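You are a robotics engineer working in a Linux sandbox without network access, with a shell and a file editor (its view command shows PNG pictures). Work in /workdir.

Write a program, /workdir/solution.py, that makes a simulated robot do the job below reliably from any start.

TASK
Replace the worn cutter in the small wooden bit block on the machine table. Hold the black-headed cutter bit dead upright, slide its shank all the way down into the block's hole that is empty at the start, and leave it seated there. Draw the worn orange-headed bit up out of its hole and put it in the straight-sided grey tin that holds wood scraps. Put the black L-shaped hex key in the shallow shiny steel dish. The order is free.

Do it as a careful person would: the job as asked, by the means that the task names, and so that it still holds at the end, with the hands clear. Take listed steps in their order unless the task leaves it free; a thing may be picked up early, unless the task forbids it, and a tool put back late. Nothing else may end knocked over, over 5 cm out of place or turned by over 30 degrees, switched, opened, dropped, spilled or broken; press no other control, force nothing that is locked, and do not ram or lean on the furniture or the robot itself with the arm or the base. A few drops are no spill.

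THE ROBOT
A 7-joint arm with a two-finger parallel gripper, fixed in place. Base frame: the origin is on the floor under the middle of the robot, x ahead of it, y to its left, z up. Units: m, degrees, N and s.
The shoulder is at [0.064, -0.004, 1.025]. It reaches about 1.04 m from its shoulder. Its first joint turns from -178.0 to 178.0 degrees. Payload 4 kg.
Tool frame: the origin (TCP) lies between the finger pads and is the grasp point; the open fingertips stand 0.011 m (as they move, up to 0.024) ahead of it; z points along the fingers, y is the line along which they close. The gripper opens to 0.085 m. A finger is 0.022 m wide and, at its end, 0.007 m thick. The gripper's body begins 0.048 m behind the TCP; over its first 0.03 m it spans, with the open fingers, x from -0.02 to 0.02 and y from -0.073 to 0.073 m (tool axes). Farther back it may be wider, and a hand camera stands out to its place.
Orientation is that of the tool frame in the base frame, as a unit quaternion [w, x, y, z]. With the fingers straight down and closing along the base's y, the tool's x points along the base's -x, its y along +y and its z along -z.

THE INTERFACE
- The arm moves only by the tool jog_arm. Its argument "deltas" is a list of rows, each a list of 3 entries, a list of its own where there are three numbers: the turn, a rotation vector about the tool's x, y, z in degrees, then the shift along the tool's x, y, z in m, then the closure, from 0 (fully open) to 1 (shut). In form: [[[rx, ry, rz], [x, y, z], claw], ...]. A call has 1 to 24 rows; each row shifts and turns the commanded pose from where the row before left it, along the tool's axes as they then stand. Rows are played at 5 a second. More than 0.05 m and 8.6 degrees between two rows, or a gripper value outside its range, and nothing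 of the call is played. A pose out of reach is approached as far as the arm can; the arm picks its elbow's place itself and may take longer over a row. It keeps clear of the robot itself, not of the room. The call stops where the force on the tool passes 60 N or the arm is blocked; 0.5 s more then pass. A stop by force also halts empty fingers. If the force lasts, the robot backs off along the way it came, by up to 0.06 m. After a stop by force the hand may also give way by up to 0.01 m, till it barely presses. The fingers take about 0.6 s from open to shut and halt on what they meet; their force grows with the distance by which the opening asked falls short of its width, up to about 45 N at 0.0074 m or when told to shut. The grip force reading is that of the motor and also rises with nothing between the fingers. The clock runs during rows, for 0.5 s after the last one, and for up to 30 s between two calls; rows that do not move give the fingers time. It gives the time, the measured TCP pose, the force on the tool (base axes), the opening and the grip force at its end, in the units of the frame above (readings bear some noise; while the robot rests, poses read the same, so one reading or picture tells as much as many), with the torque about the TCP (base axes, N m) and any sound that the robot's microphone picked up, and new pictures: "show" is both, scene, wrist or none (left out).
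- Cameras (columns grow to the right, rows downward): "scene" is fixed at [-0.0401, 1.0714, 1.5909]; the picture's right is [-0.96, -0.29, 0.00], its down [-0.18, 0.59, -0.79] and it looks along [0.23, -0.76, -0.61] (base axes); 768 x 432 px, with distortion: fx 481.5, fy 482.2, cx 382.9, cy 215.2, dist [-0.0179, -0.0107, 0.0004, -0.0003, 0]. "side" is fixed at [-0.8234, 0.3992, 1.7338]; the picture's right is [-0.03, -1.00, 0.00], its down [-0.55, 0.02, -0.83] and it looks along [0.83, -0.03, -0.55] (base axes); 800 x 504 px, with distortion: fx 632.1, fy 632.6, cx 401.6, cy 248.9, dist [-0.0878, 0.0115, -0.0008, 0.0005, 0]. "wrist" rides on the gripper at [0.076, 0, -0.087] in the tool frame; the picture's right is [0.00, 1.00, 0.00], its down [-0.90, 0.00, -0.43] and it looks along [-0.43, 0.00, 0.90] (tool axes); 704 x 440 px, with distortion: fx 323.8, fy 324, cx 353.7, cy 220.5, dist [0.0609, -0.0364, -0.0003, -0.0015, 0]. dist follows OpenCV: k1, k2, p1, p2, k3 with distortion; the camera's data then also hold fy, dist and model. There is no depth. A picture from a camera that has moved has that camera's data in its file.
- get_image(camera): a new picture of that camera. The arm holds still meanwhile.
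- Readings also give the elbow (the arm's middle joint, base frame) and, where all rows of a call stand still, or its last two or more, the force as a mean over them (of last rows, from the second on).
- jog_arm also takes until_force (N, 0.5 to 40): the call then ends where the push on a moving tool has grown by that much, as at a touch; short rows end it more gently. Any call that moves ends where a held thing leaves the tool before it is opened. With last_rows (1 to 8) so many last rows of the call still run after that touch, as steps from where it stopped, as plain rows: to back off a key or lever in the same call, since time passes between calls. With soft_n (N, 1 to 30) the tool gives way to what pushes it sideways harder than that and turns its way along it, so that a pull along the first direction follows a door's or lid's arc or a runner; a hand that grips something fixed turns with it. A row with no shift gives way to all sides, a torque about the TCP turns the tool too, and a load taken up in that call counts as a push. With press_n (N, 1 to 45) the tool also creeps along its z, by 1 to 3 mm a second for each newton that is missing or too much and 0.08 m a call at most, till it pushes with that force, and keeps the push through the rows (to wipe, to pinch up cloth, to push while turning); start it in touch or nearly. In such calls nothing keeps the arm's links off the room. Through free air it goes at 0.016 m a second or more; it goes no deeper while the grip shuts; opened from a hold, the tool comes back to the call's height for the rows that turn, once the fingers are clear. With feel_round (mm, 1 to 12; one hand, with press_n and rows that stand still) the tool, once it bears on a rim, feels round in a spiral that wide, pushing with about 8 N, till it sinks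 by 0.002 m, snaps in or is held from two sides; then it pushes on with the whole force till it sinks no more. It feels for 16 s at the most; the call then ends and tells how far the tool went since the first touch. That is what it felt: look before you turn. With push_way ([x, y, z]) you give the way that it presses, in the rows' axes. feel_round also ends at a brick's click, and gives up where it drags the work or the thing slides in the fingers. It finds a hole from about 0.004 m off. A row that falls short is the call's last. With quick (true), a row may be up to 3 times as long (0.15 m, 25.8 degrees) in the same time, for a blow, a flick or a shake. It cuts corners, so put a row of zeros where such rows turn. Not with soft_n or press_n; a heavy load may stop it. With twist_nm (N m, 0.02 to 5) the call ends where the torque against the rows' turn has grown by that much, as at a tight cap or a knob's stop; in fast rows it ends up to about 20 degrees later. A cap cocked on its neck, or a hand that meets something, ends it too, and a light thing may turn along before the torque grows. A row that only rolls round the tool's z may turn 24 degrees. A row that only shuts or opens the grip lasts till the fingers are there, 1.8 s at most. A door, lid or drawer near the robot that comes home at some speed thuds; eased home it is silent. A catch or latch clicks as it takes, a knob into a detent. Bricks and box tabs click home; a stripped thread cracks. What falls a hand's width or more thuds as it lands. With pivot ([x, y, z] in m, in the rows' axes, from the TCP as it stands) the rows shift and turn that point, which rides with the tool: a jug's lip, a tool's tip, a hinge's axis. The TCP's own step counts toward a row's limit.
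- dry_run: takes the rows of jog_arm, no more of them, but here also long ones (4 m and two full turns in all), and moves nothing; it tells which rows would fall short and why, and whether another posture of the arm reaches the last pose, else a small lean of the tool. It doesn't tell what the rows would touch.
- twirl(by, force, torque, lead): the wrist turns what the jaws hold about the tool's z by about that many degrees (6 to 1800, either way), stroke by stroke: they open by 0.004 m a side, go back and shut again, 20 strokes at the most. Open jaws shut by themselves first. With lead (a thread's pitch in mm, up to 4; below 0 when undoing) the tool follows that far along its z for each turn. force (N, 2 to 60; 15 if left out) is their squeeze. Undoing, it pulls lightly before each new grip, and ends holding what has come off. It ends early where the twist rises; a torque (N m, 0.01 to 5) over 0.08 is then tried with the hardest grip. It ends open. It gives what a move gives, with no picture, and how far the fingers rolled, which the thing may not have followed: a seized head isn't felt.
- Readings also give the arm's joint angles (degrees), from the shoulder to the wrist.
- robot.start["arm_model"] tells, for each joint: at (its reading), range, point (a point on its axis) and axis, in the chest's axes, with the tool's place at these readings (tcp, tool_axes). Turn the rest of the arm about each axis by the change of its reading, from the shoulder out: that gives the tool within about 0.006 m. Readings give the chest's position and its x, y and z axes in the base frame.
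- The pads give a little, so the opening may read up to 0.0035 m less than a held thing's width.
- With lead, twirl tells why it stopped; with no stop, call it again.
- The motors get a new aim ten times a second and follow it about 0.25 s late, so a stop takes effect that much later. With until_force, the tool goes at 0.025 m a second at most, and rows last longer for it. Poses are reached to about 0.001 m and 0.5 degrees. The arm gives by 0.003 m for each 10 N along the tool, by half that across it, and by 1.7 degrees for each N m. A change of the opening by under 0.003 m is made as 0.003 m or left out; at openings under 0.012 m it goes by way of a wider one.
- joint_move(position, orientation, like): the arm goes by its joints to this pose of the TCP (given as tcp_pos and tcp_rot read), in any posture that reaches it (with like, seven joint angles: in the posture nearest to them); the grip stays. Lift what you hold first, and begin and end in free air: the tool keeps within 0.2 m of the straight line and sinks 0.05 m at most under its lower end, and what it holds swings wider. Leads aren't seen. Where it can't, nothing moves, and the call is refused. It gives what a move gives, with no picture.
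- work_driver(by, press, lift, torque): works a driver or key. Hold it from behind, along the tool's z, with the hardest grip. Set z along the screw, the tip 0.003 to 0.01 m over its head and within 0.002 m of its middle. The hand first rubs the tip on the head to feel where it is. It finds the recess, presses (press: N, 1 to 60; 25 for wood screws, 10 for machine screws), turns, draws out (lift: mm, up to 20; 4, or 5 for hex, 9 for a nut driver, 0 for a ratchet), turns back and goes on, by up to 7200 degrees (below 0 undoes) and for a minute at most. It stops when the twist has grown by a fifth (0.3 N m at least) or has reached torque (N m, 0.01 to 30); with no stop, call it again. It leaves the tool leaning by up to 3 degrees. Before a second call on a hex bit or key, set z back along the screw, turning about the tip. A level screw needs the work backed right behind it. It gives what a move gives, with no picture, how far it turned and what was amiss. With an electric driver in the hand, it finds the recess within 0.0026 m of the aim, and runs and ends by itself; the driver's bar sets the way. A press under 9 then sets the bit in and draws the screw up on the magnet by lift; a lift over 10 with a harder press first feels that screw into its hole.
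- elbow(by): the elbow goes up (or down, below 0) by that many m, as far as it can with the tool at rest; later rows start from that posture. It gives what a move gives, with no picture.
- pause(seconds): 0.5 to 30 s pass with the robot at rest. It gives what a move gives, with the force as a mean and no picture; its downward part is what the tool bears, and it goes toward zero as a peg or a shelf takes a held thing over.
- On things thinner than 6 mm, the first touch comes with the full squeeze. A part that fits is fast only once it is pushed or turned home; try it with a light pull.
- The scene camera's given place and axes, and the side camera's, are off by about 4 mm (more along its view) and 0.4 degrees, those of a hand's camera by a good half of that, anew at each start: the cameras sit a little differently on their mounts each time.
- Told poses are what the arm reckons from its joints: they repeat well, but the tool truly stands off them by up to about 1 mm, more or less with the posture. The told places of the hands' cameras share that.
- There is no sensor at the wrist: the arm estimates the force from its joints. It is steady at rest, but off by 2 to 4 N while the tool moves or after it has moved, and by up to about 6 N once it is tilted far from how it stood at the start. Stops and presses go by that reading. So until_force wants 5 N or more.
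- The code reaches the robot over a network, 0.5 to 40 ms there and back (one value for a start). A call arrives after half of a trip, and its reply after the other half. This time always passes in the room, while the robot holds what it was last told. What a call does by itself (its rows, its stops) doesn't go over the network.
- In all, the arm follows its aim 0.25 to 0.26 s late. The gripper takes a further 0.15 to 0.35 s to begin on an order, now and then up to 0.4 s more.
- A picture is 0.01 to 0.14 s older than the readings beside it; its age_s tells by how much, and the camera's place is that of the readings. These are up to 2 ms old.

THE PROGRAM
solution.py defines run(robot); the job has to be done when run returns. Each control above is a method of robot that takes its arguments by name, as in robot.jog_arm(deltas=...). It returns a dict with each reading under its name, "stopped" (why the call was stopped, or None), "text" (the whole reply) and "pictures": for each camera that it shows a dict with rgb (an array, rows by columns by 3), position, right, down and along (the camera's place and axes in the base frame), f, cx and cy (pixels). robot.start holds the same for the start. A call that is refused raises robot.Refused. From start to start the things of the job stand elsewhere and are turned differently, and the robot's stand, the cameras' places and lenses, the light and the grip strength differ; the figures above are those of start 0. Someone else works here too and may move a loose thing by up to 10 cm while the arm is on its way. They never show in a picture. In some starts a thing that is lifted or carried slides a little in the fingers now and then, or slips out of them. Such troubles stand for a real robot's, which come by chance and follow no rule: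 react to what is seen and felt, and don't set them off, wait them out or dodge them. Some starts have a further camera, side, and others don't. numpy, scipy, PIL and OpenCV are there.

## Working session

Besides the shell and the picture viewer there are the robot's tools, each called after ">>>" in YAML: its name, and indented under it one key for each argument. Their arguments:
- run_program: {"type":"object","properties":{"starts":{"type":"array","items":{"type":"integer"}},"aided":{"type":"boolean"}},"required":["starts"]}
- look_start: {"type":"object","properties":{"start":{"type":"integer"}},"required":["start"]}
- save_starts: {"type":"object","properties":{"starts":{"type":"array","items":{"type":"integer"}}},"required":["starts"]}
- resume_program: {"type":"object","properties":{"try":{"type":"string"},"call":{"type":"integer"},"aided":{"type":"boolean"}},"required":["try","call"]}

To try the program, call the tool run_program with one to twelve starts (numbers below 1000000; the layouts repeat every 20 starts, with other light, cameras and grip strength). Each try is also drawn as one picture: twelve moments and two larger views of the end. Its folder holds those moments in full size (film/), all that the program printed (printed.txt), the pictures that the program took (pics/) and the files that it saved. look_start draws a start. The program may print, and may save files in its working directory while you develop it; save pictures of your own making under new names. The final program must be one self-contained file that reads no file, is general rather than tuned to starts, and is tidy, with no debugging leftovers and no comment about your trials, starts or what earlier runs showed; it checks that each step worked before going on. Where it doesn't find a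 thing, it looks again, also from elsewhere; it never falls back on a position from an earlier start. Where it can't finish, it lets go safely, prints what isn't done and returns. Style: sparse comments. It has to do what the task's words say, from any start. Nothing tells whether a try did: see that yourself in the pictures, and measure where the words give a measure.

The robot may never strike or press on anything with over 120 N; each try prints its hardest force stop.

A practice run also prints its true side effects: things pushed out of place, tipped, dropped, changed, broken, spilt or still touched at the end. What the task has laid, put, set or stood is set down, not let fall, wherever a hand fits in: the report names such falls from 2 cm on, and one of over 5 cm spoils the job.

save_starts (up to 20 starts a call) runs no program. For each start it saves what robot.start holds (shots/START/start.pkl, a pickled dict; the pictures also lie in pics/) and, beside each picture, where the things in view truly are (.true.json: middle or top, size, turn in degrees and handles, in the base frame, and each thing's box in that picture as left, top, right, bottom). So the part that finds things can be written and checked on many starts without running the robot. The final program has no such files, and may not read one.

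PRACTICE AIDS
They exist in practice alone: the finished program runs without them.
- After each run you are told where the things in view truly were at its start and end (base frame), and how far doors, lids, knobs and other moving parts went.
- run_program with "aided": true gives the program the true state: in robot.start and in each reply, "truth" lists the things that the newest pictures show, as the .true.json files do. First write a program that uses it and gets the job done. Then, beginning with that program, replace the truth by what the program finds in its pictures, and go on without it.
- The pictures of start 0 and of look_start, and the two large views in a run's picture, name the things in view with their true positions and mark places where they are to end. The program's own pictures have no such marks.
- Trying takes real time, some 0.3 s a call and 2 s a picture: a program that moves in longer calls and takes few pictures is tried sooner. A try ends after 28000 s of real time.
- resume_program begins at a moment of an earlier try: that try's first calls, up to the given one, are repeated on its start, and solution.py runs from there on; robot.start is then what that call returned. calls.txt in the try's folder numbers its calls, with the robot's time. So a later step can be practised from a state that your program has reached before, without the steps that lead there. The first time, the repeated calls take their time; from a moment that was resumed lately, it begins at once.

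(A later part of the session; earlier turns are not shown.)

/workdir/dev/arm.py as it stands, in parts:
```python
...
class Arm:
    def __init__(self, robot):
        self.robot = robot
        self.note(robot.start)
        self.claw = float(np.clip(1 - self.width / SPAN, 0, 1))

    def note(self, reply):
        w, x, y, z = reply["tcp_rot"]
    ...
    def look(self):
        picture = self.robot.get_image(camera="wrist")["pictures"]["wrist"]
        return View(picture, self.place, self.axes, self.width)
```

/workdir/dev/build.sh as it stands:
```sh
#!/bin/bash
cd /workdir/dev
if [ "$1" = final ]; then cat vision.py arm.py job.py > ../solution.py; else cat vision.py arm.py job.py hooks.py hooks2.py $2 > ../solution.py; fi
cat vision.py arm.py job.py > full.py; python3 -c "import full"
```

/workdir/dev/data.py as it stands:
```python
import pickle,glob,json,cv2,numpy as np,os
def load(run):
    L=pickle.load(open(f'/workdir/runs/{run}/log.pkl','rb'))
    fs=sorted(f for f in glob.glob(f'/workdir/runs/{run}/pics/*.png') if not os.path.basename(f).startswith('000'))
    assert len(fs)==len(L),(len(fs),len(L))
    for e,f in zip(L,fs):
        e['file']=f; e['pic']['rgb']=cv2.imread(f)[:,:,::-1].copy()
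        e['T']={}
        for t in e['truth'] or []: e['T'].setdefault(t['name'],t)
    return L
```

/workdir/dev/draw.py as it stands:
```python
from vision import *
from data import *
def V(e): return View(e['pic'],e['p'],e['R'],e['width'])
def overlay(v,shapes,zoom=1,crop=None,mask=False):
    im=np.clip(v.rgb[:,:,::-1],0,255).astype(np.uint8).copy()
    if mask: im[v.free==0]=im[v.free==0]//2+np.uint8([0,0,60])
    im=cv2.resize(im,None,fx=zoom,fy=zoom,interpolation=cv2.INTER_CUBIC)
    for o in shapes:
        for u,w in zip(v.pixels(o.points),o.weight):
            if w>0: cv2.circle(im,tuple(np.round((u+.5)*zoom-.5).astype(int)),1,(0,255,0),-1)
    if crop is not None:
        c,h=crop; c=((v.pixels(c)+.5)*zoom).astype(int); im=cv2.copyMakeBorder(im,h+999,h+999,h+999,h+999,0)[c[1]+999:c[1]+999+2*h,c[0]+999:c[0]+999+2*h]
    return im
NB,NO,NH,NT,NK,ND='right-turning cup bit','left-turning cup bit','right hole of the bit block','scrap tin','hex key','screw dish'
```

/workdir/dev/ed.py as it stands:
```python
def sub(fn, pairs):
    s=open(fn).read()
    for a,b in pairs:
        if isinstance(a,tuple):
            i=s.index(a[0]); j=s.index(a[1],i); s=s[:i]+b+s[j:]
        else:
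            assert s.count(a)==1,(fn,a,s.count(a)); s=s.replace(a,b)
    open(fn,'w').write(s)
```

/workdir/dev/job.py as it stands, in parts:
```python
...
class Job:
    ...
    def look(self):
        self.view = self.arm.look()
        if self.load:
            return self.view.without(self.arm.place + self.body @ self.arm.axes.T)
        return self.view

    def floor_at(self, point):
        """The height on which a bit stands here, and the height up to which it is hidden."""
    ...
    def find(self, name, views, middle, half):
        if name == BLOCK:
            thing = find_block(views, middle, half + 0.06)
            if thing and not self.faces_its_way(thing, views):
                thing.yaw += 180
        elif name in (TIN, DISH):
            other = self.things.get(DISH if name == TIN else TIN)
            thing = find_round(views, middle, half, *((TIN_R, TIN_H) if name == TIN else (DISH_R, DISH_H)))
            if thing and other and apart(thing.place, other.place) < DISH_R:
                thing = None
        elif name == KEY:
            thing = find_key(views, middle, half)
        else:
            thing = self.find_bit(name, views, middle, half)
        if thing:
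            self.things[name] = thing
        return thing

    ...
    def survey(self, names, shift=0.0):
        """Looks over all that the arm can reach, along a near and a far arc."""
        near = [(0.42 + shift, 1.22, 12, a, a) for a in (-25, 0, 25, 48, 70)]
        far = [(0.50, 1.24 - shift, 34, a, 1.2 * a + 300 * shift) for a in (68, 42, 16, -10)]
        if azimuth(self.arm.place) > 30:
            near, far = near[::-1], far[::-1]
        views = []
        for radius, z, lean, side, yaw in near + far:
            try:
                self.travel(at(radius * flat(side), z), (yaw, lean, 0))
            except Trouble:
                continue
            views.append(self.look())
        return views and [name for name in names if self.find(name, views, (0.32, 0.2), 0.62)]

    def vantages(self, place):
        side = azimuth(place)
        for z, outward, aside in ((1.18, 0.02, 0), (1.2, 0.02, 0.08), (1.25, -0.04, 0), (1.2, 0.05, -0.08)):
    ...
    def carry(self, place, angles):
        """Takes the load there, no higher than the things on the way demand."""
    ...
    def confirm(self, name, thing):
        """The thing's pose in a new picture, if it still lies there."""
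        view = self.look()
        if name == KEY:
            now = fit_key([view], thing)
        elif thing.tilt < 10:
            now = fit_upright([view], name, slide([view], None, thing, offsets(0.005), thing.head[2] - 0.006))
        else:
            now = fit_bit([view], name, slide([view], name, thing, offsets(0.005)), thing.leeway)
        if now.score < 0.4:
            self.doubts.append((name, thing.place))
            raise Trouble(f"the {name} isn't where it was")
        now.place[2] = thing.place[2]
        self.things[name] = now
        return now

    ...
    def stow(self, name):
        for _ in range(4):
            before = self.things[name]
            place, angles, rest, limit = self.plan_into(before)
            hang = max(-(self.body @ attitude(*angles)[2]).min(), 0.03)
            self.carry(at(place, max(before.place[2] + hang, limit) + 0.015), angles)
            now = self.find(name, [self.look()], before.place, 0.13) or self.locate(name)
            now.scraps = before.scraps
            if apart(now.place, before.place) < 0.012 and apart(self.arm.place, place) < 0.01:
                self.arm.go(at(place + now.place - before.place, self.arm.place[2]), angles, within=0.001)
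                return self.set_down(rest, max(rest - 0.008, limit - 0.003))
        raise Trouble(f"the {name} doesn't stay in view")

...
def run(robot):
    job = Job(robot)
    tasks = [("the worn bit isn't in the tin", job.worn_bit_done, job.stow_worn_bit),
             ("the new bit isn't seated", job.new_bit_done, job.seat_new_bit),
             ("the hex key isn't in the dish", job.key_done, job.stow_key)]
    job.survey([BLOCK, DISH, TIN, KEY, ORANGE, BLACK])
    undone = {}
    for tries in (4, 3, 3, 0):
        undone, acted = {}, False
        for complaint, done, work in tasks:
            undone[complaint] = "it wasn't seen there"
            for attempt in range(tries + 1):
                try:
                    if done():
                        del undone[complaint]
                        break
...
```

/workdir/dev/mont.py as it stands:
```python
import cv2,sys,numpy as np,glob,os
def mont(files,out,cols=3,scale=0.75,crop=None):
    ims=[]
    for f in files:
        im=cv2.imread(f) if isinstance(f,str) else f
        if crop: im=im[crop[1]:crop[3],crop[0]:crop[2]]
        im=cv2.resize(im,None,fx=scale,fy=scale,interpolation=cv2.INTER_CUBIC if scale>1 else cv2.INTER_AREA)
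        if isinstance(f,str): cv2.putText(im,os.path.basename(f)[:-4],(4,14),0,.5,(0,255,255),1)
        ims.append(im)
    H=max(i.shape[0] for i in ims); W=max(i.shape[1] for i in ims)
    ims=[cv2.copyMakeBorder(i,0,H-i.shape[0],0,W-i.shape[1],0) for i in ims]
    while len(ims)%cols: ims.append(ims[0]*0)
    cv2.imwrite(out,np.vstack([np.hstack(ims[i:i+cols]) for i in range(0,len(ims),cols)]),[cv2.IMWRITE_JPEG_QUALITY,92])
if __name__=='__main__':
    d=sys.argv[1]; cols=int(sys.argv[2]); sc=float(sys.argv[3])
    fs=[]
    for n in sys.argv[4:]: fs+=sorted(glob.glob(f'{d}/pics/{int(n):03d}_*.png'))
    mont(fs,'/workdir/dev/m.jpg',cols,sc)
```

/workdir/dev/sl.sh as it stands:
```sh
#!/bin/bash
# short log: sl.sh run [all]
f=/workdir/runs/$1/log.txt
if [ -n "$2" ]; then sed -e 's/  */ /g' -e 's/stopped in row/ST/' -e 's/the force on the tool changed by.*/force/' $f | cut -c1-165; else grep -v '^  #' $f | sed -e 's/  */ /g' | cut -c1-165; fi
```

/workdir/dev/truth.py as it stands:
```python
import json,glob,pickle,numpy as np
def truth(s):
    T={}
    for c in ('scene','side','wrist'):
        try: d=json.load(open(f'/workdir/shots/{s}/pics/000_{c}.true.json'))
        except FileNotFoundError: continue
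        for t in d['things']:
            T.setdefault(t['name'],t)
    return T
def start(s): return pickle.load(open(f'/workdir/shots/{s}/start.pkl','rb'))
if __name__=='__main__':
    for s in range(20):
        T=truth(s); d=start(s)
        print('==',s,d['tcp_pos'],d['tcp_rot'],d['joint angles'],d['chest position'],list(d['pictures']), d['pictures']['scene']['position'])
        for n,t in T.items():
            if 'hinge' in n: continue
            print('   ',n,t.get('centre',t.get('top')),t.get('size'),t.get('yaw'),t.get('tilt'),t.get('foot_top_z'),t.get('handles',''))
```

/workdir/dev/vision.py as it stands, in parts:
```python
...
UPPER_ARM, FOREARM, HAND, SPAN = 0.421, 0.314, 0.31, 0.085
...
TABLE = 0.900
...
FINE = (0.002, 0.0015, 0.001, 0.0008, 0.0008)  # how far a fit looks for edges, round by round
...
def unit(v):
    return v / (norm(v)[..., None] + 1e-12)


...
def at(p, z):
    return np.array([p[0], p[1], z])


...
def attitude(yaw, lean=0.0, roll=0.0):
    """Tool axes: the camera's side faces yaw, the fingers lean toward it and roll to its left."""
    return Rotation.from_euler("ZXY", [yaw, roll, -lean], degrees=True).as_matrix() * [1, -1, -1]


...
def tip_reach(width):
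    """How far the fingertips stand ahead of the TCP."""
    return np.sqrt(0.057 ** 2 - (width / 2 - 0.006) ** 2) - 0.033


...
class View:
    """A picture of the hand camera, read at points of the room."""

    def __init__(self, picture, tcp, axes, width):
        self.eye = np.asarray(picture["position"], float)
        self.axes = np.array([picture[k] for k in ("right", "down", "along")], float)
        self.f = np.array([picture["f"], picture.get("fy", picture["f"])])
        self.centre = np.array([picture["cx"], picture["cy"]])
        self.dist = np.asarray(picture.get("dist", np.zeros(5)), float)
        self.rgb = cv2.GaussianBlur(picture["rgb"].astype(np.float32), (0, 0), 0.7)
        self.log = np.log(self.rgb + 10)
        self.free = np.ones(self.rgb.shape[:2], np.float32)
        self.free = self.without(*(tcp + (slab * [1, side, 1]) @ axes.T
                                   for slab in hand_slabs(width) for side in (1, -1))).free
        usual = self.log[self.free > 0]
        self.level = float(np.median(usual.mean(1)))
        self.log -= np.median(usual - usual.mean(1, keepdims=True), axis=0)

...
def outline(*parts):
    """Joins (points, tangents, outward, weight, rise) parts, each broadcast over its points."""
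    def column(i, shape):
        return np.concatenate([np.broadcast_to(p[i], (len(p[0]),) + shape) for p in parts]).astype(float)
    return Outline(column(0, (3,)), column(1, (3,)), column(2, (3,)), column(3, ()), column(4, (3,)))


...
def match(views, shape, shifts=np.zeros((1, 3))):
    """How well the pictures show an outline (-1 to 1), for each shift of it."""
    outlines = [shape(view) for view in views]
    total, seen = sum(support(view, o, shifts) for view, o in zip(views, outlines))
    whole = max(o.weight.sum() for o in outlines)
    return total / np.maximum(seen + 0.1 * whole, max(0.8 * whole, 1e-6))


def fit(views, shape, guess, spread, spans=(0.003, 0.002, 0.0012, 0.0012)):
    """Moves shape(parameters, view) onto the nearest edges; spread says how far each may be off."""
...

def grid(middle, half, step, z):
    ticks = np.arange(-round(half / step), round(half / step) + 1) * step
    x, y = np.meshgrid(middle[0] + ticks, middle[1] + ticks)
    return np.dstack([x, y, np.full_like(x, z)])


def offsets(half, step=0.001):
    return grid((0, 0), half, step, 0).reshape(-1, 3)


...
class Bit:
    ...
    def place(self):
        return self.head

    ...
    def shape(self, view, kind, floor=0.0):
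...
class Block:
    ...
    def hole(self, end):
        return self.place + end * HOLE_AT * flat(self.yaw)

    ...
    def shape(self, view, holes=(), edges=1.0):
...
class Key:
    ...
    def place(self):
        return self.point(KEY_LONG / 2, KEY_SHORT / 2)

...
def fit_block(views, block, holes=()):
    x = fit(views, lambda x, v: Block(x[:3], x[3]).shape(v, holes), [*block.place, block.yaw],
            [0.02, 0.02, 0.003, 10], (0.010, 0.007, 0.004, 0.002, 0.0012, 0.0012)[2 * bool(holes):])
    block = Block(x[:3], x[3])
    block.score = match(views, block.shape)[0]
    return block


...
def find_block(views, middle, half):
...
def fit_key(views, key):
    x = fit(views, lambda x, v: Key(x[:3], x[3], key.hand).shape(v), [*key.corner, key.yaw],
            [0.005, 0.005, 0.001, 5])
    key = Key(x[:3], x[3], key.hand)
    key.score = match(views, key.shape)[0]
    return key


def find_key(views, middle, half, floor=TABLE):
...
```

View /workdir/dev/m.jpg

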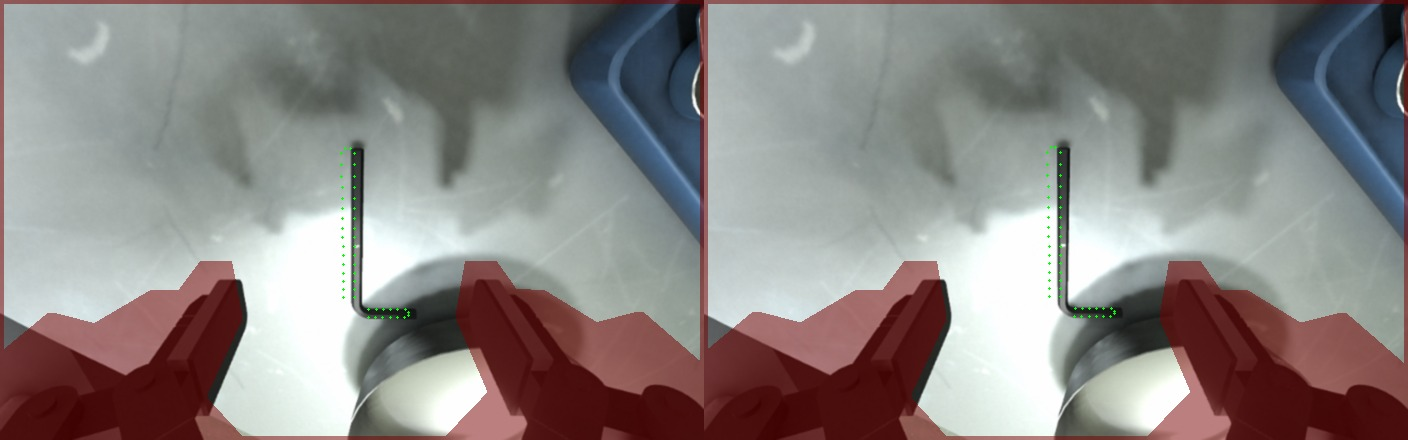

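```bash
cd /workdir/dev; python3 - <<'E'
from ed import sub
sub('vision.py',[
(("    def __init__(self, picture, tcp, axes, width):","        self.axes = np.array([picture[k]"),'''    def __init__(self, picture, tcp, axes, width, error=np.zeros(3)):
        self.tcp, self.tool, self.width = tcp, axes, width
        self.eye = np.asarray(picture["position"], float) - axes @ error
'''),
("        self.free = np.ones(self.rgb.shape[:2], np.float32)\n","        self.free = np.ones(self.rgb.shape[:2], np.float32)\n        self.whole = copy(self)\n"),
("def grid(middle,",'''def finger_outline(view, shift):
    """The edges of the two finger pads against the room."""
    inner, tip, parts = view.width / 2, tip_reach(view.width), []
    corners = np.array([(0.011, inner + 0.007, tip - 0.012), (0.011, inner + 0.007, tip), (0.011, inner, tip),
                        (-0.011, inner, tip), (-0.011, inner, tip - 0.03)])
    for side in (1, -1):
        points = view.tcp + (corners * [1, side, 1] + shift) @ view.tool.T
        for a, b in zip(points, points[1:]):
            line = np.linspace(a, b, 10)[1:-1]
            parts.append((line, unit(b - a), line - (points[0] + points[-1] + points[2]) / 3, 1.0, np.ones(3) / 3))
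    return outline(*parts)


def camera_error(views):
    """How far the fingers appear from where they are, in tool axes: the camera sits that far the other way."""
    views = [view.whole for view in views]
    shifts = np.array(list(product(np.arange(-0.009, 0.0091, 0.001), repeat=3)))
    scores = sum(match([view], lambda v: finger_outline(v, 0), shifts @ view.tool.T) for view in views)
    error = fit(views, lambda x, v: finger_outline(v, x), shifts[scores.argmax()], [0.002] * 3, FINE[2:])
    return error if match(views, lambda v: finger_outline(v, error))[0] > 0.5 else np.zeros(3)


def grid(middle,'''),
])
E
cat > t11.py <<'E'
from draw import *
from mont import mont
import truth,time
np.set_printoptions(precision=1,suppress=True,linewidth=200)
ims=[]
for run in ['008_start%d'%i for i in range(10)]+['011_start12','011_start13','011_start9','011_start10']:
    L=load(run); E=[e for e in L if 'survey' in e['tag']][:9]; vs=[V(e) for e in E]
    t0=time.time(); x=camera_error(vs); t0=time.time()-t0
    one=np.array([camera_error([v]) for v in vs[::3]])
    T=truth.truth(int(run.split('start')[1])%20); h=np.array(T[NH].get('top') or T[NH]['centre']); 
    out=[]
    for err in (0*x,x):
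        ws=[View(e['pic'],e['p'],e['R'],e['width'],err) for e in E]
        b=find_block(ws,h,.15); b=fit_block(ws,b,(1,-1)); d=min((b.hole(k)-at(h,.932) for k in (1,-1)),key=norm); out.append(d*1000)
    print(run,x*1000,'spread',np.abs(one-x).max(0)*1000,round(match([v.whole for v in vs],lambda v:finger_outline(v,x))[0],2),*out,round(t0,1))
    if len(ims)<2: ims.append(overlay(vs[2],[finger_outline(vs[2],x)],2)[500:860,300:1100])
mont(ims,'m.jpg',1,1)
E
python3 t11.py
```

```text
008_start0 [-1.3 -0.1  5. ] spread [0.7 1.  0.8] 0.81 [ 0.3  1.1 -5.4] [ 0.3  1.1 -0.4] 1.5
008_start1 [-0.1 -0.7 -4.3] spread [0.7 0.4 2.1] 0.87 [-0.8  1.5  1.1] [ 0.7  2.5 -4.1] 1.1
008_start2 [ 0.4 -0.1 -3.2] spread [1.2 0.1 1.6] 0.8 [-0.   1.8  2.4] [ 0.8  2.  -1.5] 1.2
008_start3 [ 2.8  1.8 -3.1] spread [2.8 1.8 3.1] 0.75 [3.8 0.3 0.3] [ 1.2  0.9 -2.3] 1.3
008_start4 [ 1.3  2.2 -2.4] spread [1.2 0.9 0.8] 0.84 [ 3.6 -1.6 -0.6] [ 2.2  0.2 -3.2] 1.3
008_start5 [ 0.  -1.6  0.5] spread [1.6 0.4 0.8] 0.87 [-0.2  2.8 -1. ] [ 0.6  1.5 -0.6] 1.2
008_start6 [-2.5 -1.1 -2.4] spread [0.9 0.8 0.8] 0.9 [-1.5  1.1  1.4] [ 1.2  1.3 -2.6] 0.6
008_start7 [ 1.8 -1.  -0.1] spread [0.6 1.2 0.7] 0.85 [ 1.5  3.7 -1.8] [ 1.4  1.6 -1.2] 1.1
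008_start8 [-1.5 -1.7  3.6] spread [1.  1.2 1. ] 0.83 [-2.6  1.7 -5.2] [-0.9  1.6 -1.7] 1.3
008_start9 [-4.  -0.1  3.9] spread [0.8 1.1 1.1] 0.85 [ 0.3 -0.5 -4.1] [ 1.7  2.2 -1.5] 1.1
011_start12 [-3.8  3.2  0.2] spread [1.7 0.4 2.1] 0.81 [ 0.9 -5.2 -0.9] [ 0.1 -0.3 -1.2] 1.3
011_start13 [-0.4 -1.1 -3.3] spread [1.  0.8 2. ] 0.82 [-1.9  1.   1.6] [-0.3  1.8 -2.5] 1.3
011_start9 [-3.7 -0.   3.5] spread [0.4 0.5 1.6] 0.84 [ 0.5 -0.2 -4.8] [ 1.4  2.2 -2.4] 1.3
011_start10 [0.7 0.9 1.2] spread [3.9 2.6 5.7] 0.81 [ 1.3  1.3 -3.4] [ 0.1  1.5 -1.8] 1.2
```

View /workdir/dev/m.jpg

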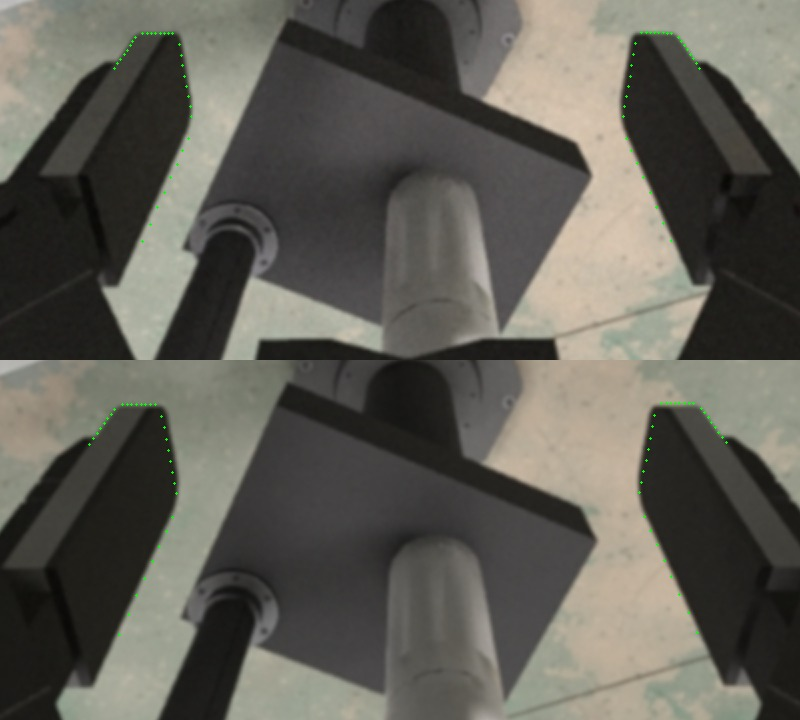

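```bash
cd /workdir/dev; python3 - <<'E'
from ed import sub
sub('vision.py',[
("        self.whole = copy(self)\n",""),
("        self.tcp, self.tool, self.width = tcp, axes, width\n","        self.picture, self.tcp, self.tool, self.width = picture, tcp, axes, width\n"),
("    views = [view.whole for view in views]\n","    views = [copy(view) for view in views]\n    for view in views:\n        view.free = np.ones_like(view.free)\n"),
])
sub('arm.py',[
("        self.claw = float(np.clip(1 - self.width / SPAN, 0, 1))\n","        self.claw = float(np.clip(1 - self.width / SPAN, 0, 1))\n        self.error = np.zeros(3)  # of the camera's place\n"),
("self.axes, self.width)","self.axes, self.width, self.error)"),
])
sub('job.py',[
("            thing = find_key(views, middle, half)\n","            thing = find_key(views, middle, half)\n            if thing and max(self.floor_at(thing.place)) > TABLE:\n                thing = find_key(views, thing.place, 0.03, max(self.floor_at(thing.place))) or thing\n"),
("            views.append(self.look())\n        return views and","""            views.append(self.look())
        if views and not self.things and not self.arm.error.any():
            self.arm.error = camera_error(views)
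            views = [View(v.picture, v.tcp, v.tool, v.width, self.arm.error) for v in views]
        return views and"""),
("            now = fit_key([view], thing)\n","""            shift = offsets(0.005)[match([view], thing.shape, offsets(0.005)).argmax()]
            now = fit_key([view], Key(thing.corner + shift, thing.yaw, thing.hand))
"""),
("        now.place[2] = thing.place[2]\n",""),
("            hang = max(-(self.body @ attitude(*angles)[2]).min(), 0.03)\n            self.carry(at(place, max(before.place[2] + hang, limit) + 0.015), angles)",
 "            hang = -(self.body @ attitude(*angles)[2]).min()\n            self.carry(at(place, max(before.place[2] + hang, limit) + 0.013), angles)"),
("for tries in (4, 3, 3, 0):","for tries in (8, 6, 4, 0):"),
])
E
./build.sh dev
```

```text
(no output)
```

>>> run_program:
  starts: [9,12,29,3,4,5]
  aided: true

```text
start 9: the program ran to its end; ended at 1405 s after 999 calls; force stops 0; side effects: none; picture: runs/013_start9/film.png
truly, at the start (base frame, m): right-turning cup bit middle [0.204, 0.316, 0.927], turned 68.0 degrees; right hole of the bit block top [0.224, 0.441, 0.906], turned -45.0 degrees; left-turning cup bit middle [0.167, 0.497, 0.933], turned -45.0 degrees; scrap tin middle [0.001, 0.651, 0.935], turned -110.0 degrees; hex key middle [0.441, 0.323, 0.902], turned 22.0 degrees; screw dish middle [0.511, 0.132, 0.918], turned 112.0 degrees; scrap block middle [-0.011, 0.629, 0.91], turned 170.0 degrees; bit block middle [0.196, 0.469, 0.916], turned -45.0 degrees; scrap block middle [0.001, 0.651, 0.91], turned 162.0 degrees; scrap block middle [0.013, 0.672, 0.91], turned 154.0 degrees
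truly, at the end (base frame, m): right-turning cup bit middle [0.315, 0.344, 0.927], turned 39.0 degrees; right hole of the bit block top [0.224, 0.441, 0.906], turned -45.0 degrees; left-turning cup bit middle [0.004, 0.651, 0.943], turned -35.0 degrees; scrap tin middle [0.001, 0.651, 0.935], turned -110.0 degrees; hex key middle [0.51, 0.138, 0.906], turned 14.0 degrees; screw dish middle [0.511, 0.132, 0.918], turned 112.0 degrees; hinge arm middle [0.647, 0.268, 0.94], turned to -0.0 degrees (shut 0.0, open 100.0); hinge arm middle [0.588, 0.326, 0.94], turned to -0.0 degrees (shut 0.0, open 100.0); cup hinge middle [0.66, 0.28, 0.91], turned -48.0 degrees; cup hinge middle [0.601, 0.34, 0.91], turned -43.0 degrees; hinge arm middle [0.703, 0.322, 0.94], turned to -0.0 degrees (shut 0.0, open 100.0); hinge arm middle [0.644, 0.381, 0.94], turned to -0.0 degrees (shut 0.0, open 100.0); drill bit middle [0.775, -0.074, 1.119], turned to 0.0 degrees (shut 0.0, open 360.0); cup hinge middle [0.715, 0.335, 0.91], turned -45.0 degrees; cup hinge middle [0.656, 0.395, 0.91], turned -41.0 degrees; hinge tray middle [0.694, 0.374, 0.914], turned -45.0 degrees
truly, parts that move: hinge arm turns from 0 (shut) to 100 (open) degrees: -0 at the start, -0 to -0 on the way, -0 at the end; hinge arm turns from 0 (shut) to 100 (open) degrees: -0 at the start, -0 to -0 on the way, -0 at the end; hinge arm turns from 0 (shut) to 100 (open) degrees: -0 at the start, -0 to -0 on the way, -0 at the end; hinge arm turns from 0 (shut) to 100 (open) degrees: -0 at the start, -0 to -0 on the way, -0 at the end; drill head slides from 0 (shut) to 192 (open) mm: -0 at the start, -0 to -0 on the way, -0 at the end; drill bit turns from 0 (shut) to 360 (open) degrees: 0 at the start, 0 to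 0 on the way, 0 at the end; hinge arm turns from 0 (shut) to 100 (open) degrees: -0 at the start, -0 to -0 on the way, -0 at the end; air valve lever turns from 0 (shut) to 90 (open) degrees: 90 at the start, 90 to 90 on the way, 90 at the end
trouble: the black bit can't be lined up with the hole
trouble: the black bit can't be lined up with the hole
trouble: the black bit can't be lined up with the hole
trouble: the black bit can't be lined up with the hole
trouble: the black bit can't be lined up with the hole
trouble: the black bit can't be lined up with the hole
trouble: the black bit can't be lined up with the hole
trouble: the black bit can't be lined up with the hole
trouble: the hex key slipped out of the fingers
trouble: the black bit can't be lined up with the hole
trouble: the black bit can't be lined up with the hole
trouble: the black bit can't be lined up with the hole
trouble: the black bit can't be lined up with the hole
trouble: the black bit can't be lined up with the hole
trouble: the black bit can't be lined up with the hole
trouble: the black bit can't be lined up with the hole
trouble: the black bit can't be lined up with the hole
trouble: the black bit can't be lined up with the hole
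trouble: the black bit can't be lined up with the hole
Not done: the new bit isn't seated (it wasn't seen there).

start 12: the program ran to its end; ended at 1624 s after 885 calls; force stops 0; side effects: none; picture: runs/013_start12/film.png
truly, at the start (base frame, m): right-turning cup bit middle [0.452, 0.528, 0.927], turned 35.0 degrees; right hole of the bit block top [0.3, 0.506, 0.906], turned -45.0 degrees; left-turning cup bit middle [0.244, 0.562, 0.933], turned -45.0 degrees; scrap tin middle [0.095, 0.688, 0.935], turned -1.0 degrees; hex key middle [0.496, 0.331, 0.902], turned -102.0 degrees; screw dish middle [0.59, 0.23, 0.918], turned -45.0 degrees; bit block middle [0.272, 0.534, 0.916], turned -45.0 degrees; hinge arm middle [0.665, 0.391, 0.94], turned to -0.0 degrees (shut 0.0, open 100.0); cup hinge middle [0.677, 0.405, 0.91], turned -43.0 degrees; hinge arm middle [0.723, 0.333, 0.94], turned to -0.0 degrees (shut 0.0, open 100.0)
truly, at the end (base frame, m): right-turning cup bit middle [0.324, 0.466, 0.925], turned 53.0 degrees; right hole of the bit block top [0.3, 0.506, 0.906], turned -45.0 degrees; left-turning cup bit middle [0.095, 0.688, 0.943], turned -30.0 degrees; scrap tin middle [0.095, 0.688, 0.935], turned -1.0 degrees; hex key middle [0.588, 0.237, 0.906], turned -150.0 degrees; screw dish middle [0.587, 0.235, 0.918], turned -45.0 degrees; hinge arm middle [0.723, 0.333, 0.94], turned to -0.0 degrees (shut 0.0, open 100.0); hinge arm middle [0.665, 0.391, 0.94], turned to -0.0 degrees (shut 0.0, open 100.0); cup hinge middle [0.737, 0.345, 0.91], turned -48.0 degrees; cup hinge middle [0.677, 0.405, 0.91], turned -43.0 degrees; hinge arm middle [0.779, 0.388, 0.94], turned to -0.0 degrees (shut 0.0, open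 100.0); hinge arm middle [0.72, 0.446, 0.94], turned to -0.0 degrees (shut 0.0, open 100.0); cup hinge middle [0.792, 0.401, 0.91], turned -45.0 degrees; cup hinge middle [0.732, 0.46, 0.91], turned -41.0 degrees; hinge tray middle [0.771, 0.439, 0.914], turned -45.0 degrees; drill bit middle [0.845, -0.003, 1.119], turned to 0.0 degrees (shut 0.0, open 360.0)
truly, parts that move: hinge arm turns from 0 (shut) to 100 (open) degrees: -0 at the start, -0 to -0 on the way, -0 at the end; hinge arm turns from 0 (shut) to 100 (open) degrees: -0 at the start, -0 to -0 on the way, -0 at the end; third depth wheel turns from 0 (shut) to 180 (open) degrees: 180 at the start, 180 to 180 on the way, 180 at the end; drill head slides from 0 (shut) to 192 (open) mm: -0 at the start, -0 to -0 on the way, -0 at the end; drill bit turns from 0 (shut) to 360 (open) degrees: 0 at the start, 0 to 0 on the way, 0 at the end; hinge arm turns from 0 (shut) to 100 (open) degrees: -0 at the start, -0 to -0 on the way, -0 at the end; emergency stop button slides from 0 (shut) to 12 (open) mm: 0 at the start, 0 to 0 on the way, 0 at the end; first head switch turns from 0 (shut) to 90 (open) degrees: 90 at the start, 90 to 90 on the way, 90 at the end
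trouble: the black bit can't be lined up with the hole
trouble: stopped in row 6: the held thing left the tool; the commanded pose is 
trouble: stopped in row 7: the held thing left the tool; the commanded pose is 
trouble: the black bit isn't where it was
trouble: the black bit is nowhere to be seen
trouble: the black bit is nowhere to be seen
trouble: the black bit is nowhere to be seen
trouble: the black bit isn't where it was
trouble: the black bit isn't where it was
trouble: the black bit is nowhere to be seen
trouble: the black bit isn't where it was
trouble: the black bit isn't where it was
trouble: the black bit isn't where it was
trouble: the black bit is nowhere to be seen
trouble: the black bit is nowhere to be seen
trouble: the black bit is nowhere to be seen
trouble: the black bit is nowhere to be seen
trouble: the black bit is nowhere to be seen
Not done: the new bit isn't seated (it wasn't seen there).

start 29: the program ran to its end; ended at 2133 s after 1145 calls; force stops 0; side effects: none; picture: runs/013_start29/film.png
truly, at the start (base frame, m): right-turning cup bit middle [0.204, 0.316, 0.927], turned 68.0 degrees; right hole of the bit block top [0.224, 0.441, 0.906], turned -45.0 degrees; left-turning cup bit middle [0.167, 0.497, 0.933], turned -45.0 degrees; scrap tin middle [0.001, 0.651, 0.935], turned -110.0 degrees; hex key middle [0.441, 0.323, 0.902], turned 22.0 degrees; screw dish middle [0.511, 0.132, 0.918], turned 112.0 degrees; scrap block middle [-0.011, 0.629, 0.91], turned 170.0 degrees; bit block middle [0.196, 0.469, 0.916], turned -45.0 degrees; scrap block middle [0.001, 0.651, 0.91], turned 162.0 degrees; scrap block middle [0.013, 0.672, 0.91], turned 154.0 degrees
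truly, at the end (base frame, m): right-turning cup bit middle [0.313, 0.335, 0.911], turned 142.0 degrees; right hole of the bit block top [0.224, 0.441, 0.906], turned -45.0 degrees; left-turning cup bit middle [0.0, 0.653, 0.943], turned -19.0 degrees; scrap tin middle [0.001, 0.651, 0.935], turned -110.0 degrees; hex key middle [0.513, 0.132, 0.906], turned 14.0 degrees; screw dish middle [0.511, 0.132, 0.918], turned 112.0 degrees; hinge arm middle [0.647, 0.268, 0.94], turned to -0.0 degrees (shut 0.0, open 100.0); hinge arm middle [0.588, 0.326, 0.94], turned to -0.0 degrees (shut 0.0, open 100.0); cup hinge middle [0.66, 0.28, 0.91], turned -48.0 degrees; cup hinge middle [0.601, 0.34, 0.91], turned -43.0 degrees; hinge arm middle [0.703, 0.322, 0.94], turned to -0.0 degrees (shut 0.0, open 100.0); hinge arm middle [0.644, 0.381, 0.94], turned to -0.0 degrees (shut 0.0, open 100.0); drill bit middle [0.775, -0.074, 1.119], turned to 0.0 degrees (shut 0.0, open 360.0); cup hinge middle [0.715, 0.335, 0.91], turned -45.0 degrees; cup hinge middle [0.656, 0.395, 0.91], turned -41.0 degrees; hinge tray middle [0.694, 0.374, 0.914], turned -45.0 degrees
truly, parts that move: hinge arm turns from 0 (shut) to 100 (open) degrees: -0 at the start, -0 to -0 on the way, -0 at the end; hinge arm turns from 0 (shut) to 100 (open) degrees: -0 at the start, -0 to -0 on the way, -0 at the end; hinge arm turns from 0 (shut) to 100 (open) degrees: -0 at the start, -0 to -0 on the way, -0 at the end; hinge arm turns from 0 (shut) to 100 (open) degrees: -0 at the start, -0 to -0 on the way, -0 at the end; drill head slides from 0 (shut) to 192 (open) mm: -0 at the start, -0 to -0 on the way, -0 at the end; drill bit turns from 0 (shut) to 360 (open) degrees: 0 at the start, 0 to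 0 on the way, 0 at the end; hinge arm turns from 0 (shut) to 100 (open) degrees: -0 at the start, -0 to -0 on the way, -0 at the end; gauge needle turns from 0 (shut) to 270 (open) degrees: 162 at the start, 162 to 162 on the way, 162 at the end
trouble: the black bit isn't where it was
trouble: the black bit can't be lined up with the hole
trouble: the black bit can't be lined up with the hole
trouble: the black bit can't be lined up with the hole
trouble: the black bit can't be lined up with the hole
trouble: the black bit can't be lined up with the hole
trouble: the black bit can't be lined up with the hole
trouble: the black bit can't be lined up with the hole
trouble: the black bit can't be lined up with the hole
trouble: the black bit can't be lined up with the hole
trouble: the black bit can't be lined up with the hole
trouble: the black bit can't be lined up with the hole
trouble: the black bit can't be lined up with the hole
trouble: the black bit can't be lined up with the hole
trouble: the black bit can't be lined up with the hole
trouble: the black bit can't be lined up with the hole
trouble: the black bit can't be lined up with the hole
trouble: the black bit can't be lined up with the hole
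Not done: the new bit isn't seated (it wasn't seen there).

start 3: the program ran to its end; ended at 1246 s after 679 calls; force stops 0; side effects: none; picture: runs/013_start3/film.png
truly, at the start (base frame, m): right-turning cup bit middle [0.361, 0.116, 0.927], turned -165.0 degrees; right hole of the bit block top [0.366, 0.21, 0.906], turned -90.0 degrees; left-turning cup bit middle [0.366, 0.29, 0.933], turned -90.0 degrees; scrap tin middle [0.433, 0.557, 0.935], turned 174.0 degrees; hex key middle [0.445, 0.032, 0.902], turned -122.0 degrees; screw dish middle [0.393, -0.263, 0.918], turned 12.0 degrees; bit block middle [0.366, 0.25, 0.916], turned -90.0 degrees; bored door panel middle [0.636, 0.135, 0.909], turned -89.0 degrees
truly, at the end (base frame, m): right-turning cup bit middle [0.348, 0.102, 0.911], turned 86.0 degrees; right hole of the bit block top [0.366, 0.211, 0.906], turned -90.0 degrees; left-turning cup bit middle [0.433, 0.558, 0.943], turned -70.0 degrees; scrap tin middle [0.433, 0.557, 0.935], turned 174.0 degrees; hex key middle [0.392, -0.261, 0.906], turned 150.0 degrees; screw dish middle [0.393, -0.263, 0.918], turned 12.0 degrees; hinge arm middle [0.543, -0.211, 0.94], turned to -0.0 degrees (shut 0.0, open 100.0); hinge arm middle [0.543, -0.129, 0.94], turned to -0.0 degrees (shut 0.0, open 100.0); cup hinge middle [0.561, -0.212, 0.91], turned -93.0 degrees; cup hinge middle [0.561, -0.128, 0.91], turned -88.0 degrees; hinge arm middle [0.621, -0.212, 0.94], turned to -0.0 degrees (shut 0.0, open 100.0); hinge arm middle [0.621, -0.129, 0.94], turned to -0.0 degrees (shut 0.0, open 100.0); cup hinge middle [0.639, -0.212, 0.91], turned -90.0 degrees; hinge tray middle [0.651, -0.17, 0.914], turned -90.0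 degrees; cup hinge middle [0.639, -0.128, 0.91], turned -86.0 degrees; hinge arm middle [0.699, -0.213, 0.94], turned to -0.0 degrees (shut 0.0, open 100.0)
truly, parts that move: hinge arm turns from 0 (shut) to 100 (open) degrees: -0 at the start, -0 to -0 on the way, -0 at the end; hinge arm turns from 0 (shut) to 100 (open) degrees: -0 at the start, -0 to -0 on the way, -0 at the end; hinge arm turns from 0 (shut) to 100 (open) degrees: -0 at the start, -0 to -0 on the way, -0 at the end; hinge arm turns from 0 (shut) to 100 (open) degrees: -0 at the start, -0 to -0 on the way, -0 at the end; hinge arm turns from 0 (shut) to 100 (open) degrees: -0 at the start, -0 to -0 on the way, -0 at the end; hinge arm turns from 0 (shut) to 100 (open) degrees: -0 at the start, -0 to -0 on the way, -0 at the end; hinge arm turns from 0 (shut) to 100 (open) degrees: -0 at the start, -0 to -0 on the way, -0 at the end; mains switch turns from 0 (shut) to 90 (open) degrees: 90 at the start, 90 to 90 on the way, 90 at the end
trouble: stopped in row 6: the held thing left the tool; the commanded pose is 
trouble: the black bit isn't where it was
trouble: stopped in row 7: the held thing left the tool; the commanded pose is 
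trouble: the black bit can't be lined up with the hole
trouble: stopped in row 9: the held thing left the tool; the commanded pose is 
trouble: the black bit can't be lined up with the hole
trouble: stopped in row 19: the held thing left the tool; the commanded pose is
trouble: stopped in row 6: the held thing left the tool; the commanded pose is 
trouble: the black bit can't be lined up with the hole
trouble: stopped in row 9: the held thing left the tool; the commanded pose is 
trouble: the black bit can't be lined up with the hole
trouble: stopped in row 6: the held thing left the tool; the commanded pose is 
trouble: the black bit can't be lined up with the hole
trouble: stopped in row 6: the held thing left the tool; the commanded pose is 
trouble: the black bit can't be lined up with the hole
trouble: stopped in row 6: the held thing left the tool; the commanded pose is 
trouble: stopped in row 5: the held thing left the tool; the commanded pose is 
trouble: stopped in row 6: the held thing left the tool; the commanded pose is 
trouble: the black bit slipped out of the fingers
Not done: the new bit isn't seated (it wasn't seen there).

start 4: the program ran to its end; ended at 1749 s after 1015 calls; force stops 0; side effects: none; picture: runs/013_start4/film.png
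truly, at the start (base frame, m): right-turning cup bit middle [0.461, -0.011, 0.927], turned -20.0 degrees; right hole of the bit block top [0.47, 0.167, 0.906], turned -90.0 degrees; left-turning cup bit middle [0.47, 0.247, 0.933], turned -90.0 degrees; scrap tin middle [0.41, 0.369, 0.935], turned 165.0 degrees; hex key middle [0.462, 0.071, 0.902], turned 37.0 degrees; screw dish middle [0.44, -0.209, 0.918], turned -168.0 degrees; bit block middle [0.47, 0.207, 0.916], turned -90.0 degrees; scrap block middle [0.432, 0.359, 0.91], turned 69.0 degrees; scrap block middle [0.41, 0.369, 0.91], turned 77.0 degrees; scrap block middle [0.388, 0.379, 0.91], turned 85.0 degrees
truly, at the end (base frame, m): right-turning cup bit middle [0.455, 0.051, 0.911], turned -36.0 degrees; right hole of the bit block top [0.47, 0.167, 0.906], turned -90.0 degrees; left-turning cup bit middle [0.395, 0.37, 0.921], turned -43.0 degrees; scrap tin middle [0.411, 0.37, 0.935], turned 165.0 degrees; hex key middle [0.441, -0.213, 0.906], turned -30.0 degrees; screw dish middle [0.44, -0.209, 0.918], turned -168.0 degrees; hinge arm middle [0.647, -0.172, 0.94], turned to -0.0 degrees (shut 0.0, open 100.0); hinge arm middle [0.647, -0.254, 0.94], turned to -0.0 degrees (shut 0.0, open 100.0); cup hinge middle [0.665, -0.171, 0.91], turned -88.0 degrees; cup hinge middle [0.665, -0.255, 0.91], turned -93.0 degrees; hinge arm middle [0.725, -0.172, 0.94], turned to -0.0 degrees (shut 0.0, open 100.0); hinge arm middle [0.725, -0.255, 0.94], turned to -0.0 degrees (shut 0.0, open 100.0); cup hinge middle [0.743, -0.171, 0.91], turned -86.0 degrees; cup hinge middle [0.743, -0.255, 0.91], turned -90.0 degrees; hinge tray middle [0.755, -0.213, 0.914], turned -90.0 degrees; hinge arm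 middle [0.803, -0.171, 0.94], turned to -0.0 degrees (shut 0.0, open 100.0)
truly, parts that move: hinge arm turns from 0 (shut) to 100 (open) degrees: -0 at the start, -0 to -0 on the way, -0 at the end; hinge arm turns from 0 (shut) to 100 (open) degrees: -0 at the start, -0 to -0 on the way, -0 at the end; hinge arm turns from 0 (shut) to 100 (open) degrees: -0 at the start, -0 to -0 on the way, -0 at the end; drill head slides from 0 (shut) to 192 (open) mm: -0 at the start, -0 to -0 on the way, -0 at the end; mains switch turns from 0 (shut) to 90 (open) degrees: 90 at the start, 90 to 90 on the way, 90 at the end; air valve lever turns from 0 (shut) to 90 (open) degrees: 90 at the start, 90 to 90 on the way, 90 at the end; emergency stop button slides from 0 (shut) to 12 (open) mm: 0 at the start, 0 to 0 on the way, 0 at the end; hinge arm turns from 0 (shut) to 100 (open) degrees: -0 at the start, -0 to -0 on the way, -0 at the end
trouble: the black bit can't be lined up with the hole
trouble: the black bit can't be lined up with the hole
trouble: the black bit can't be lined up with the hole
trouble: the black bit can't be lined up with the hole
trouble: the black bit can't be lined up with the hole
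trouble: the black bit can't be lined up with the hole
trouble: the black bit can't be lined up with the hole
trouble: the black bit can't be lined up with the hole
trouble: the black bit can't be lined up with the hole
trouble: the black bit can't be lined up with the hole
trouble: the black bit can't be lined up with the hole
trouble: the black bit can't be lined up with the hole
trouble: the black bit can't be lined up with the hole
trouble: the black bit can't be lined up with the hole
trouble: the black bit can't be lined up with the hole
trouble: the black bit can't be lined up with the hole
trouble: the black bit can't be lined up with the hole
trouble: the black bit can't be lined up with the hole
Not done: the new bit isn't seated (it wasn't seen there).

start 5: the program ran to its end; ended at 1523 s after 807 calls; force stops 0; side effects: none; picture: runs/013_start5/film.png
truly, at the start (base frame, m): right-turning cup bit middle [0.507, 0.176, 0.927], turned -56.0 degrees; right hole of the bit block top [0.422, 0.31, 0.906], turned -90.0 degrees; left-turning cup bit middle [0.422, 0.39, 0.933], turned -90.0 degrees; scrap tin middle [0.395, 0.529, 0.935], turned 81.0 degrees; hex key middle [0.387, 0.175, 0.902], turned 65.0 degrees; screw dish middle [0.448, -0.149, 0.918], turned -7.0 degrees; bit block middle [0.422, 0.35, 0.916], turned -90.0 degrees; scrap block middle [0.387, 0.506, 0.91], turned -15.0 degrees; scrap block middle [0.395, 0.529, 0.91], turned -7.0 degrees; scrap block middle [0.403, 0.552, 0.91], turned 1.0 degrees
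truly, at the end (base frame, m): right-turning cup bit middle [0.422, 0.203, 0.911], turned -14.0 degrees; right hole of the bit block top [0.422, 0.31, 0.906], turned -90.0 degrees; left-turning cup bit middle [0.402, 0.522, 0.923], turned -127.0 degrees; scrap tin middle [0.395, 0.529, 0.935], turned 81.0 degrees; hex key middle [0.451, -0.151, 0.906], turned -15.0 degrees; screw dish middle [0.448, -0.149, 0.918], turned -7.0 degrees; hinge arm middle [0.599, -0.111, 0.94], turned to -0.0 degrees (shut 0.0, open 100.0); hinge arm middle [0.599, -0.029, 0.94], turned to -0.0 degrees (shut 0.0, open 100.0); cup hinge middle [0.617, -0.112, 0.91], turned -93.0 degrees; cup hinge middle [0.617, -0.028, 0.91], turned -88.0 degrees; hinge arm middle [0.677, -0.112, 0.94], turned to -0.0 degrees (shut 0.0, open 100.0); hinge arm middle [0.677, -0.029, 0.94], turned to -0.0 degrees (shut 0.0, open 100.0); cup hinge middle [0.695, -0.112, 0.91], turned -90.0 degrees; cup hinge middle [0.695, -0.028, 0.91], turned -86.0 degrees; hinge tray middle [0.707, -0.07, 0.914], turned -90.0 degrees; hinge arm middle [0.755, -0.113, 0.94], turned to -0.0 degrees (shut 0.0, open 100.0)
truly, parts that move: hinge arm turns from 0 (shut) to 100 (open) degrees: -0 at the start, -0 to -0 on the way, -0 at the end; hinge arm turns from 0 (shut) to 100 (open) degrees: -0 at the start, -0 to -0 on the way, -0 at the end; hinge arm turns from 0 (shut) to 100 (open) degrees: -0 at the start, -0 to -0 on the way, -0 at the end; hinge arm turns from 0 (shut) to 100 (open) degrees: -0 at the start, -0 to -0 on the way, -0 at the end; hinge arm turns from 0 (shut) to 100 (open) degrees: -0 at the start, -0 to -0 on the way, -0 at the end; hinge arm turns from 0 (shut) to 100 (open) degrees: -0 at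 the start, -0 to -0 on the way, -0 at the end; drill head slides from 0 (shut) to 192 (open) mm: -0 at the start, -0 to -0 on the way, -0 at the end; hinge arm turns from 0 (shut) to 100 (open) degrees: -0 at the start, -0 to -0 on the way, -0 at the end
trouble: stopped in row 9: the held thing left the tool; the commanded pose is 
trouble: the orange bit slipped out of the fingers
trouble: the black bit can't be lined up with the hole
trouble: stopped in row 8: the held thing left the tool; the commanded pose is 
trouble: the black bit isn't where it was
trouble: the black bit can't be lined up with the hole
trouble: the black bit can't be lined up with the hole
trouble: the black bit can't be lined up with the hole
trouble: the black bit sits askew in the fingers
trouble: the black bit sits askew in the fingers
trouble: the hex key isn't where it was
trouble: stopped in row 6: the held thing left the tool; the commanded pose is 
trouble: stopped in row 8: the held thing left the tool; the commanded pose is 
trouble: stopped in row 11: the held thing left the tool; the commanded pose is
trouble: stopped in row 8: the held thing left the tool; the commanded pose is 
trouble: stopped in row 6: the held thing left the tool; the commanded pose is 
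trouble: stopped in row 10: the held thing left the tool; the commanded pose is
trouble: the black bit can't be lined up with the hole
trouble: stopped in row 13: the held thing left the tool; the commanded pose is
Not done: the new bit isn't seated (it wasn't seen there).
```

```bash
cd /workdir/dev; ./sl.sh 013_start9 all | awk '/pick \(black/{f=1} f' | sed 's/<g//g; s/ j \[[^]]*\]//' | head -24
```

```text
pick (black bit) -> None 0.7s
 #62 t88 6 [0.2062 0.3167 1.0038] [69.8 -0.2 -0. ] w 0.0328 F [-0.4, 1.9, -1.5] 
 #63 t90 7 [0.2192 0.4248 1.0067] [70.3 -0. 0.2] w 0.0328 F [-0.4, 0.9, 1.0] 
 #64 look[17] look<aim<seat_new_bit
 truth right-turning cup bit [0.218, 0.424, 0.977] 68.0 2
measure_bit () -> Bit[0.2199 0.4241 0.9979] h139 t2.3 s0.73 1.2s
 in tool [-0.4 1. 8.8] [-0.9 -2. ] tip [ 0.3 -0.7 57.6]
find (bit block) -> Block[0.1972 0.4703 0.9302] y-45.1 s0.86 0.0s
 #65 t92 2 [0.2206 0.4294 1.0032] [70.4 -0.7 -2. ] w 0.0328 F [0.0, -0.1, -0.3] 
 #66 t94 16F [0.2207 0.4303 0.9884] [70.4 -0.7 -2. ] w 0.0328 F [0.9, 1.2, 2.0] ST 10: force
 #67 t95 2 [0.2207 0.4302 0.9932] [70.4 -0.7 -2. ] w 0.0328 F [0.3, 2.6, -2.4] 
 #68 look[18] look<sight_hole<aim<seat_new_bit
 truth right-turning cup bit [0.22, 0.429, 0.964] 68.0 0
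measure_bit () -> Bit[0.2218 0.4294 0.9852] h72 t0.3 s0.70 1.2s
 in tool [-0.3 1. 8.1] [-1. -2.] tip [ 0.5 -0.7 56.8]
sight_hole (.) -> None 1.3s
 in tool [-0.3 1. 8.1] [-1. -2.] tip [ 0.5 -0.7 56.8]
 #69 t98 2 [0.2208 0.4299 1.0032] [70.4 -0.7 -2. ] w 0.0328 F [-0.7, 2.2, -1.8] 
 #70 t99 2 [0.2168 0.4244 1.0053] [69.8 -1.2 -2.1] w 0.0328 F [0.7, 2.3, -0.7] 
 #71 look[19] look<aim<seat_new_bit
 truth right-turning cup bit [0.216, 0.423, 0.976] 68.0 1
measure_bit () -> Bit[0.2176 0.4234 0.9963] h-82 t0.3 s0.74 1.1s
 in tool [-0.5 0.8 9. ] [-0.9 -2. ] tip [ 0.3 -0.9 57.8]
find (bit block) -> Block[0.1972 0.4704 0.9305] y-45.1 s0.86 0.0s
```

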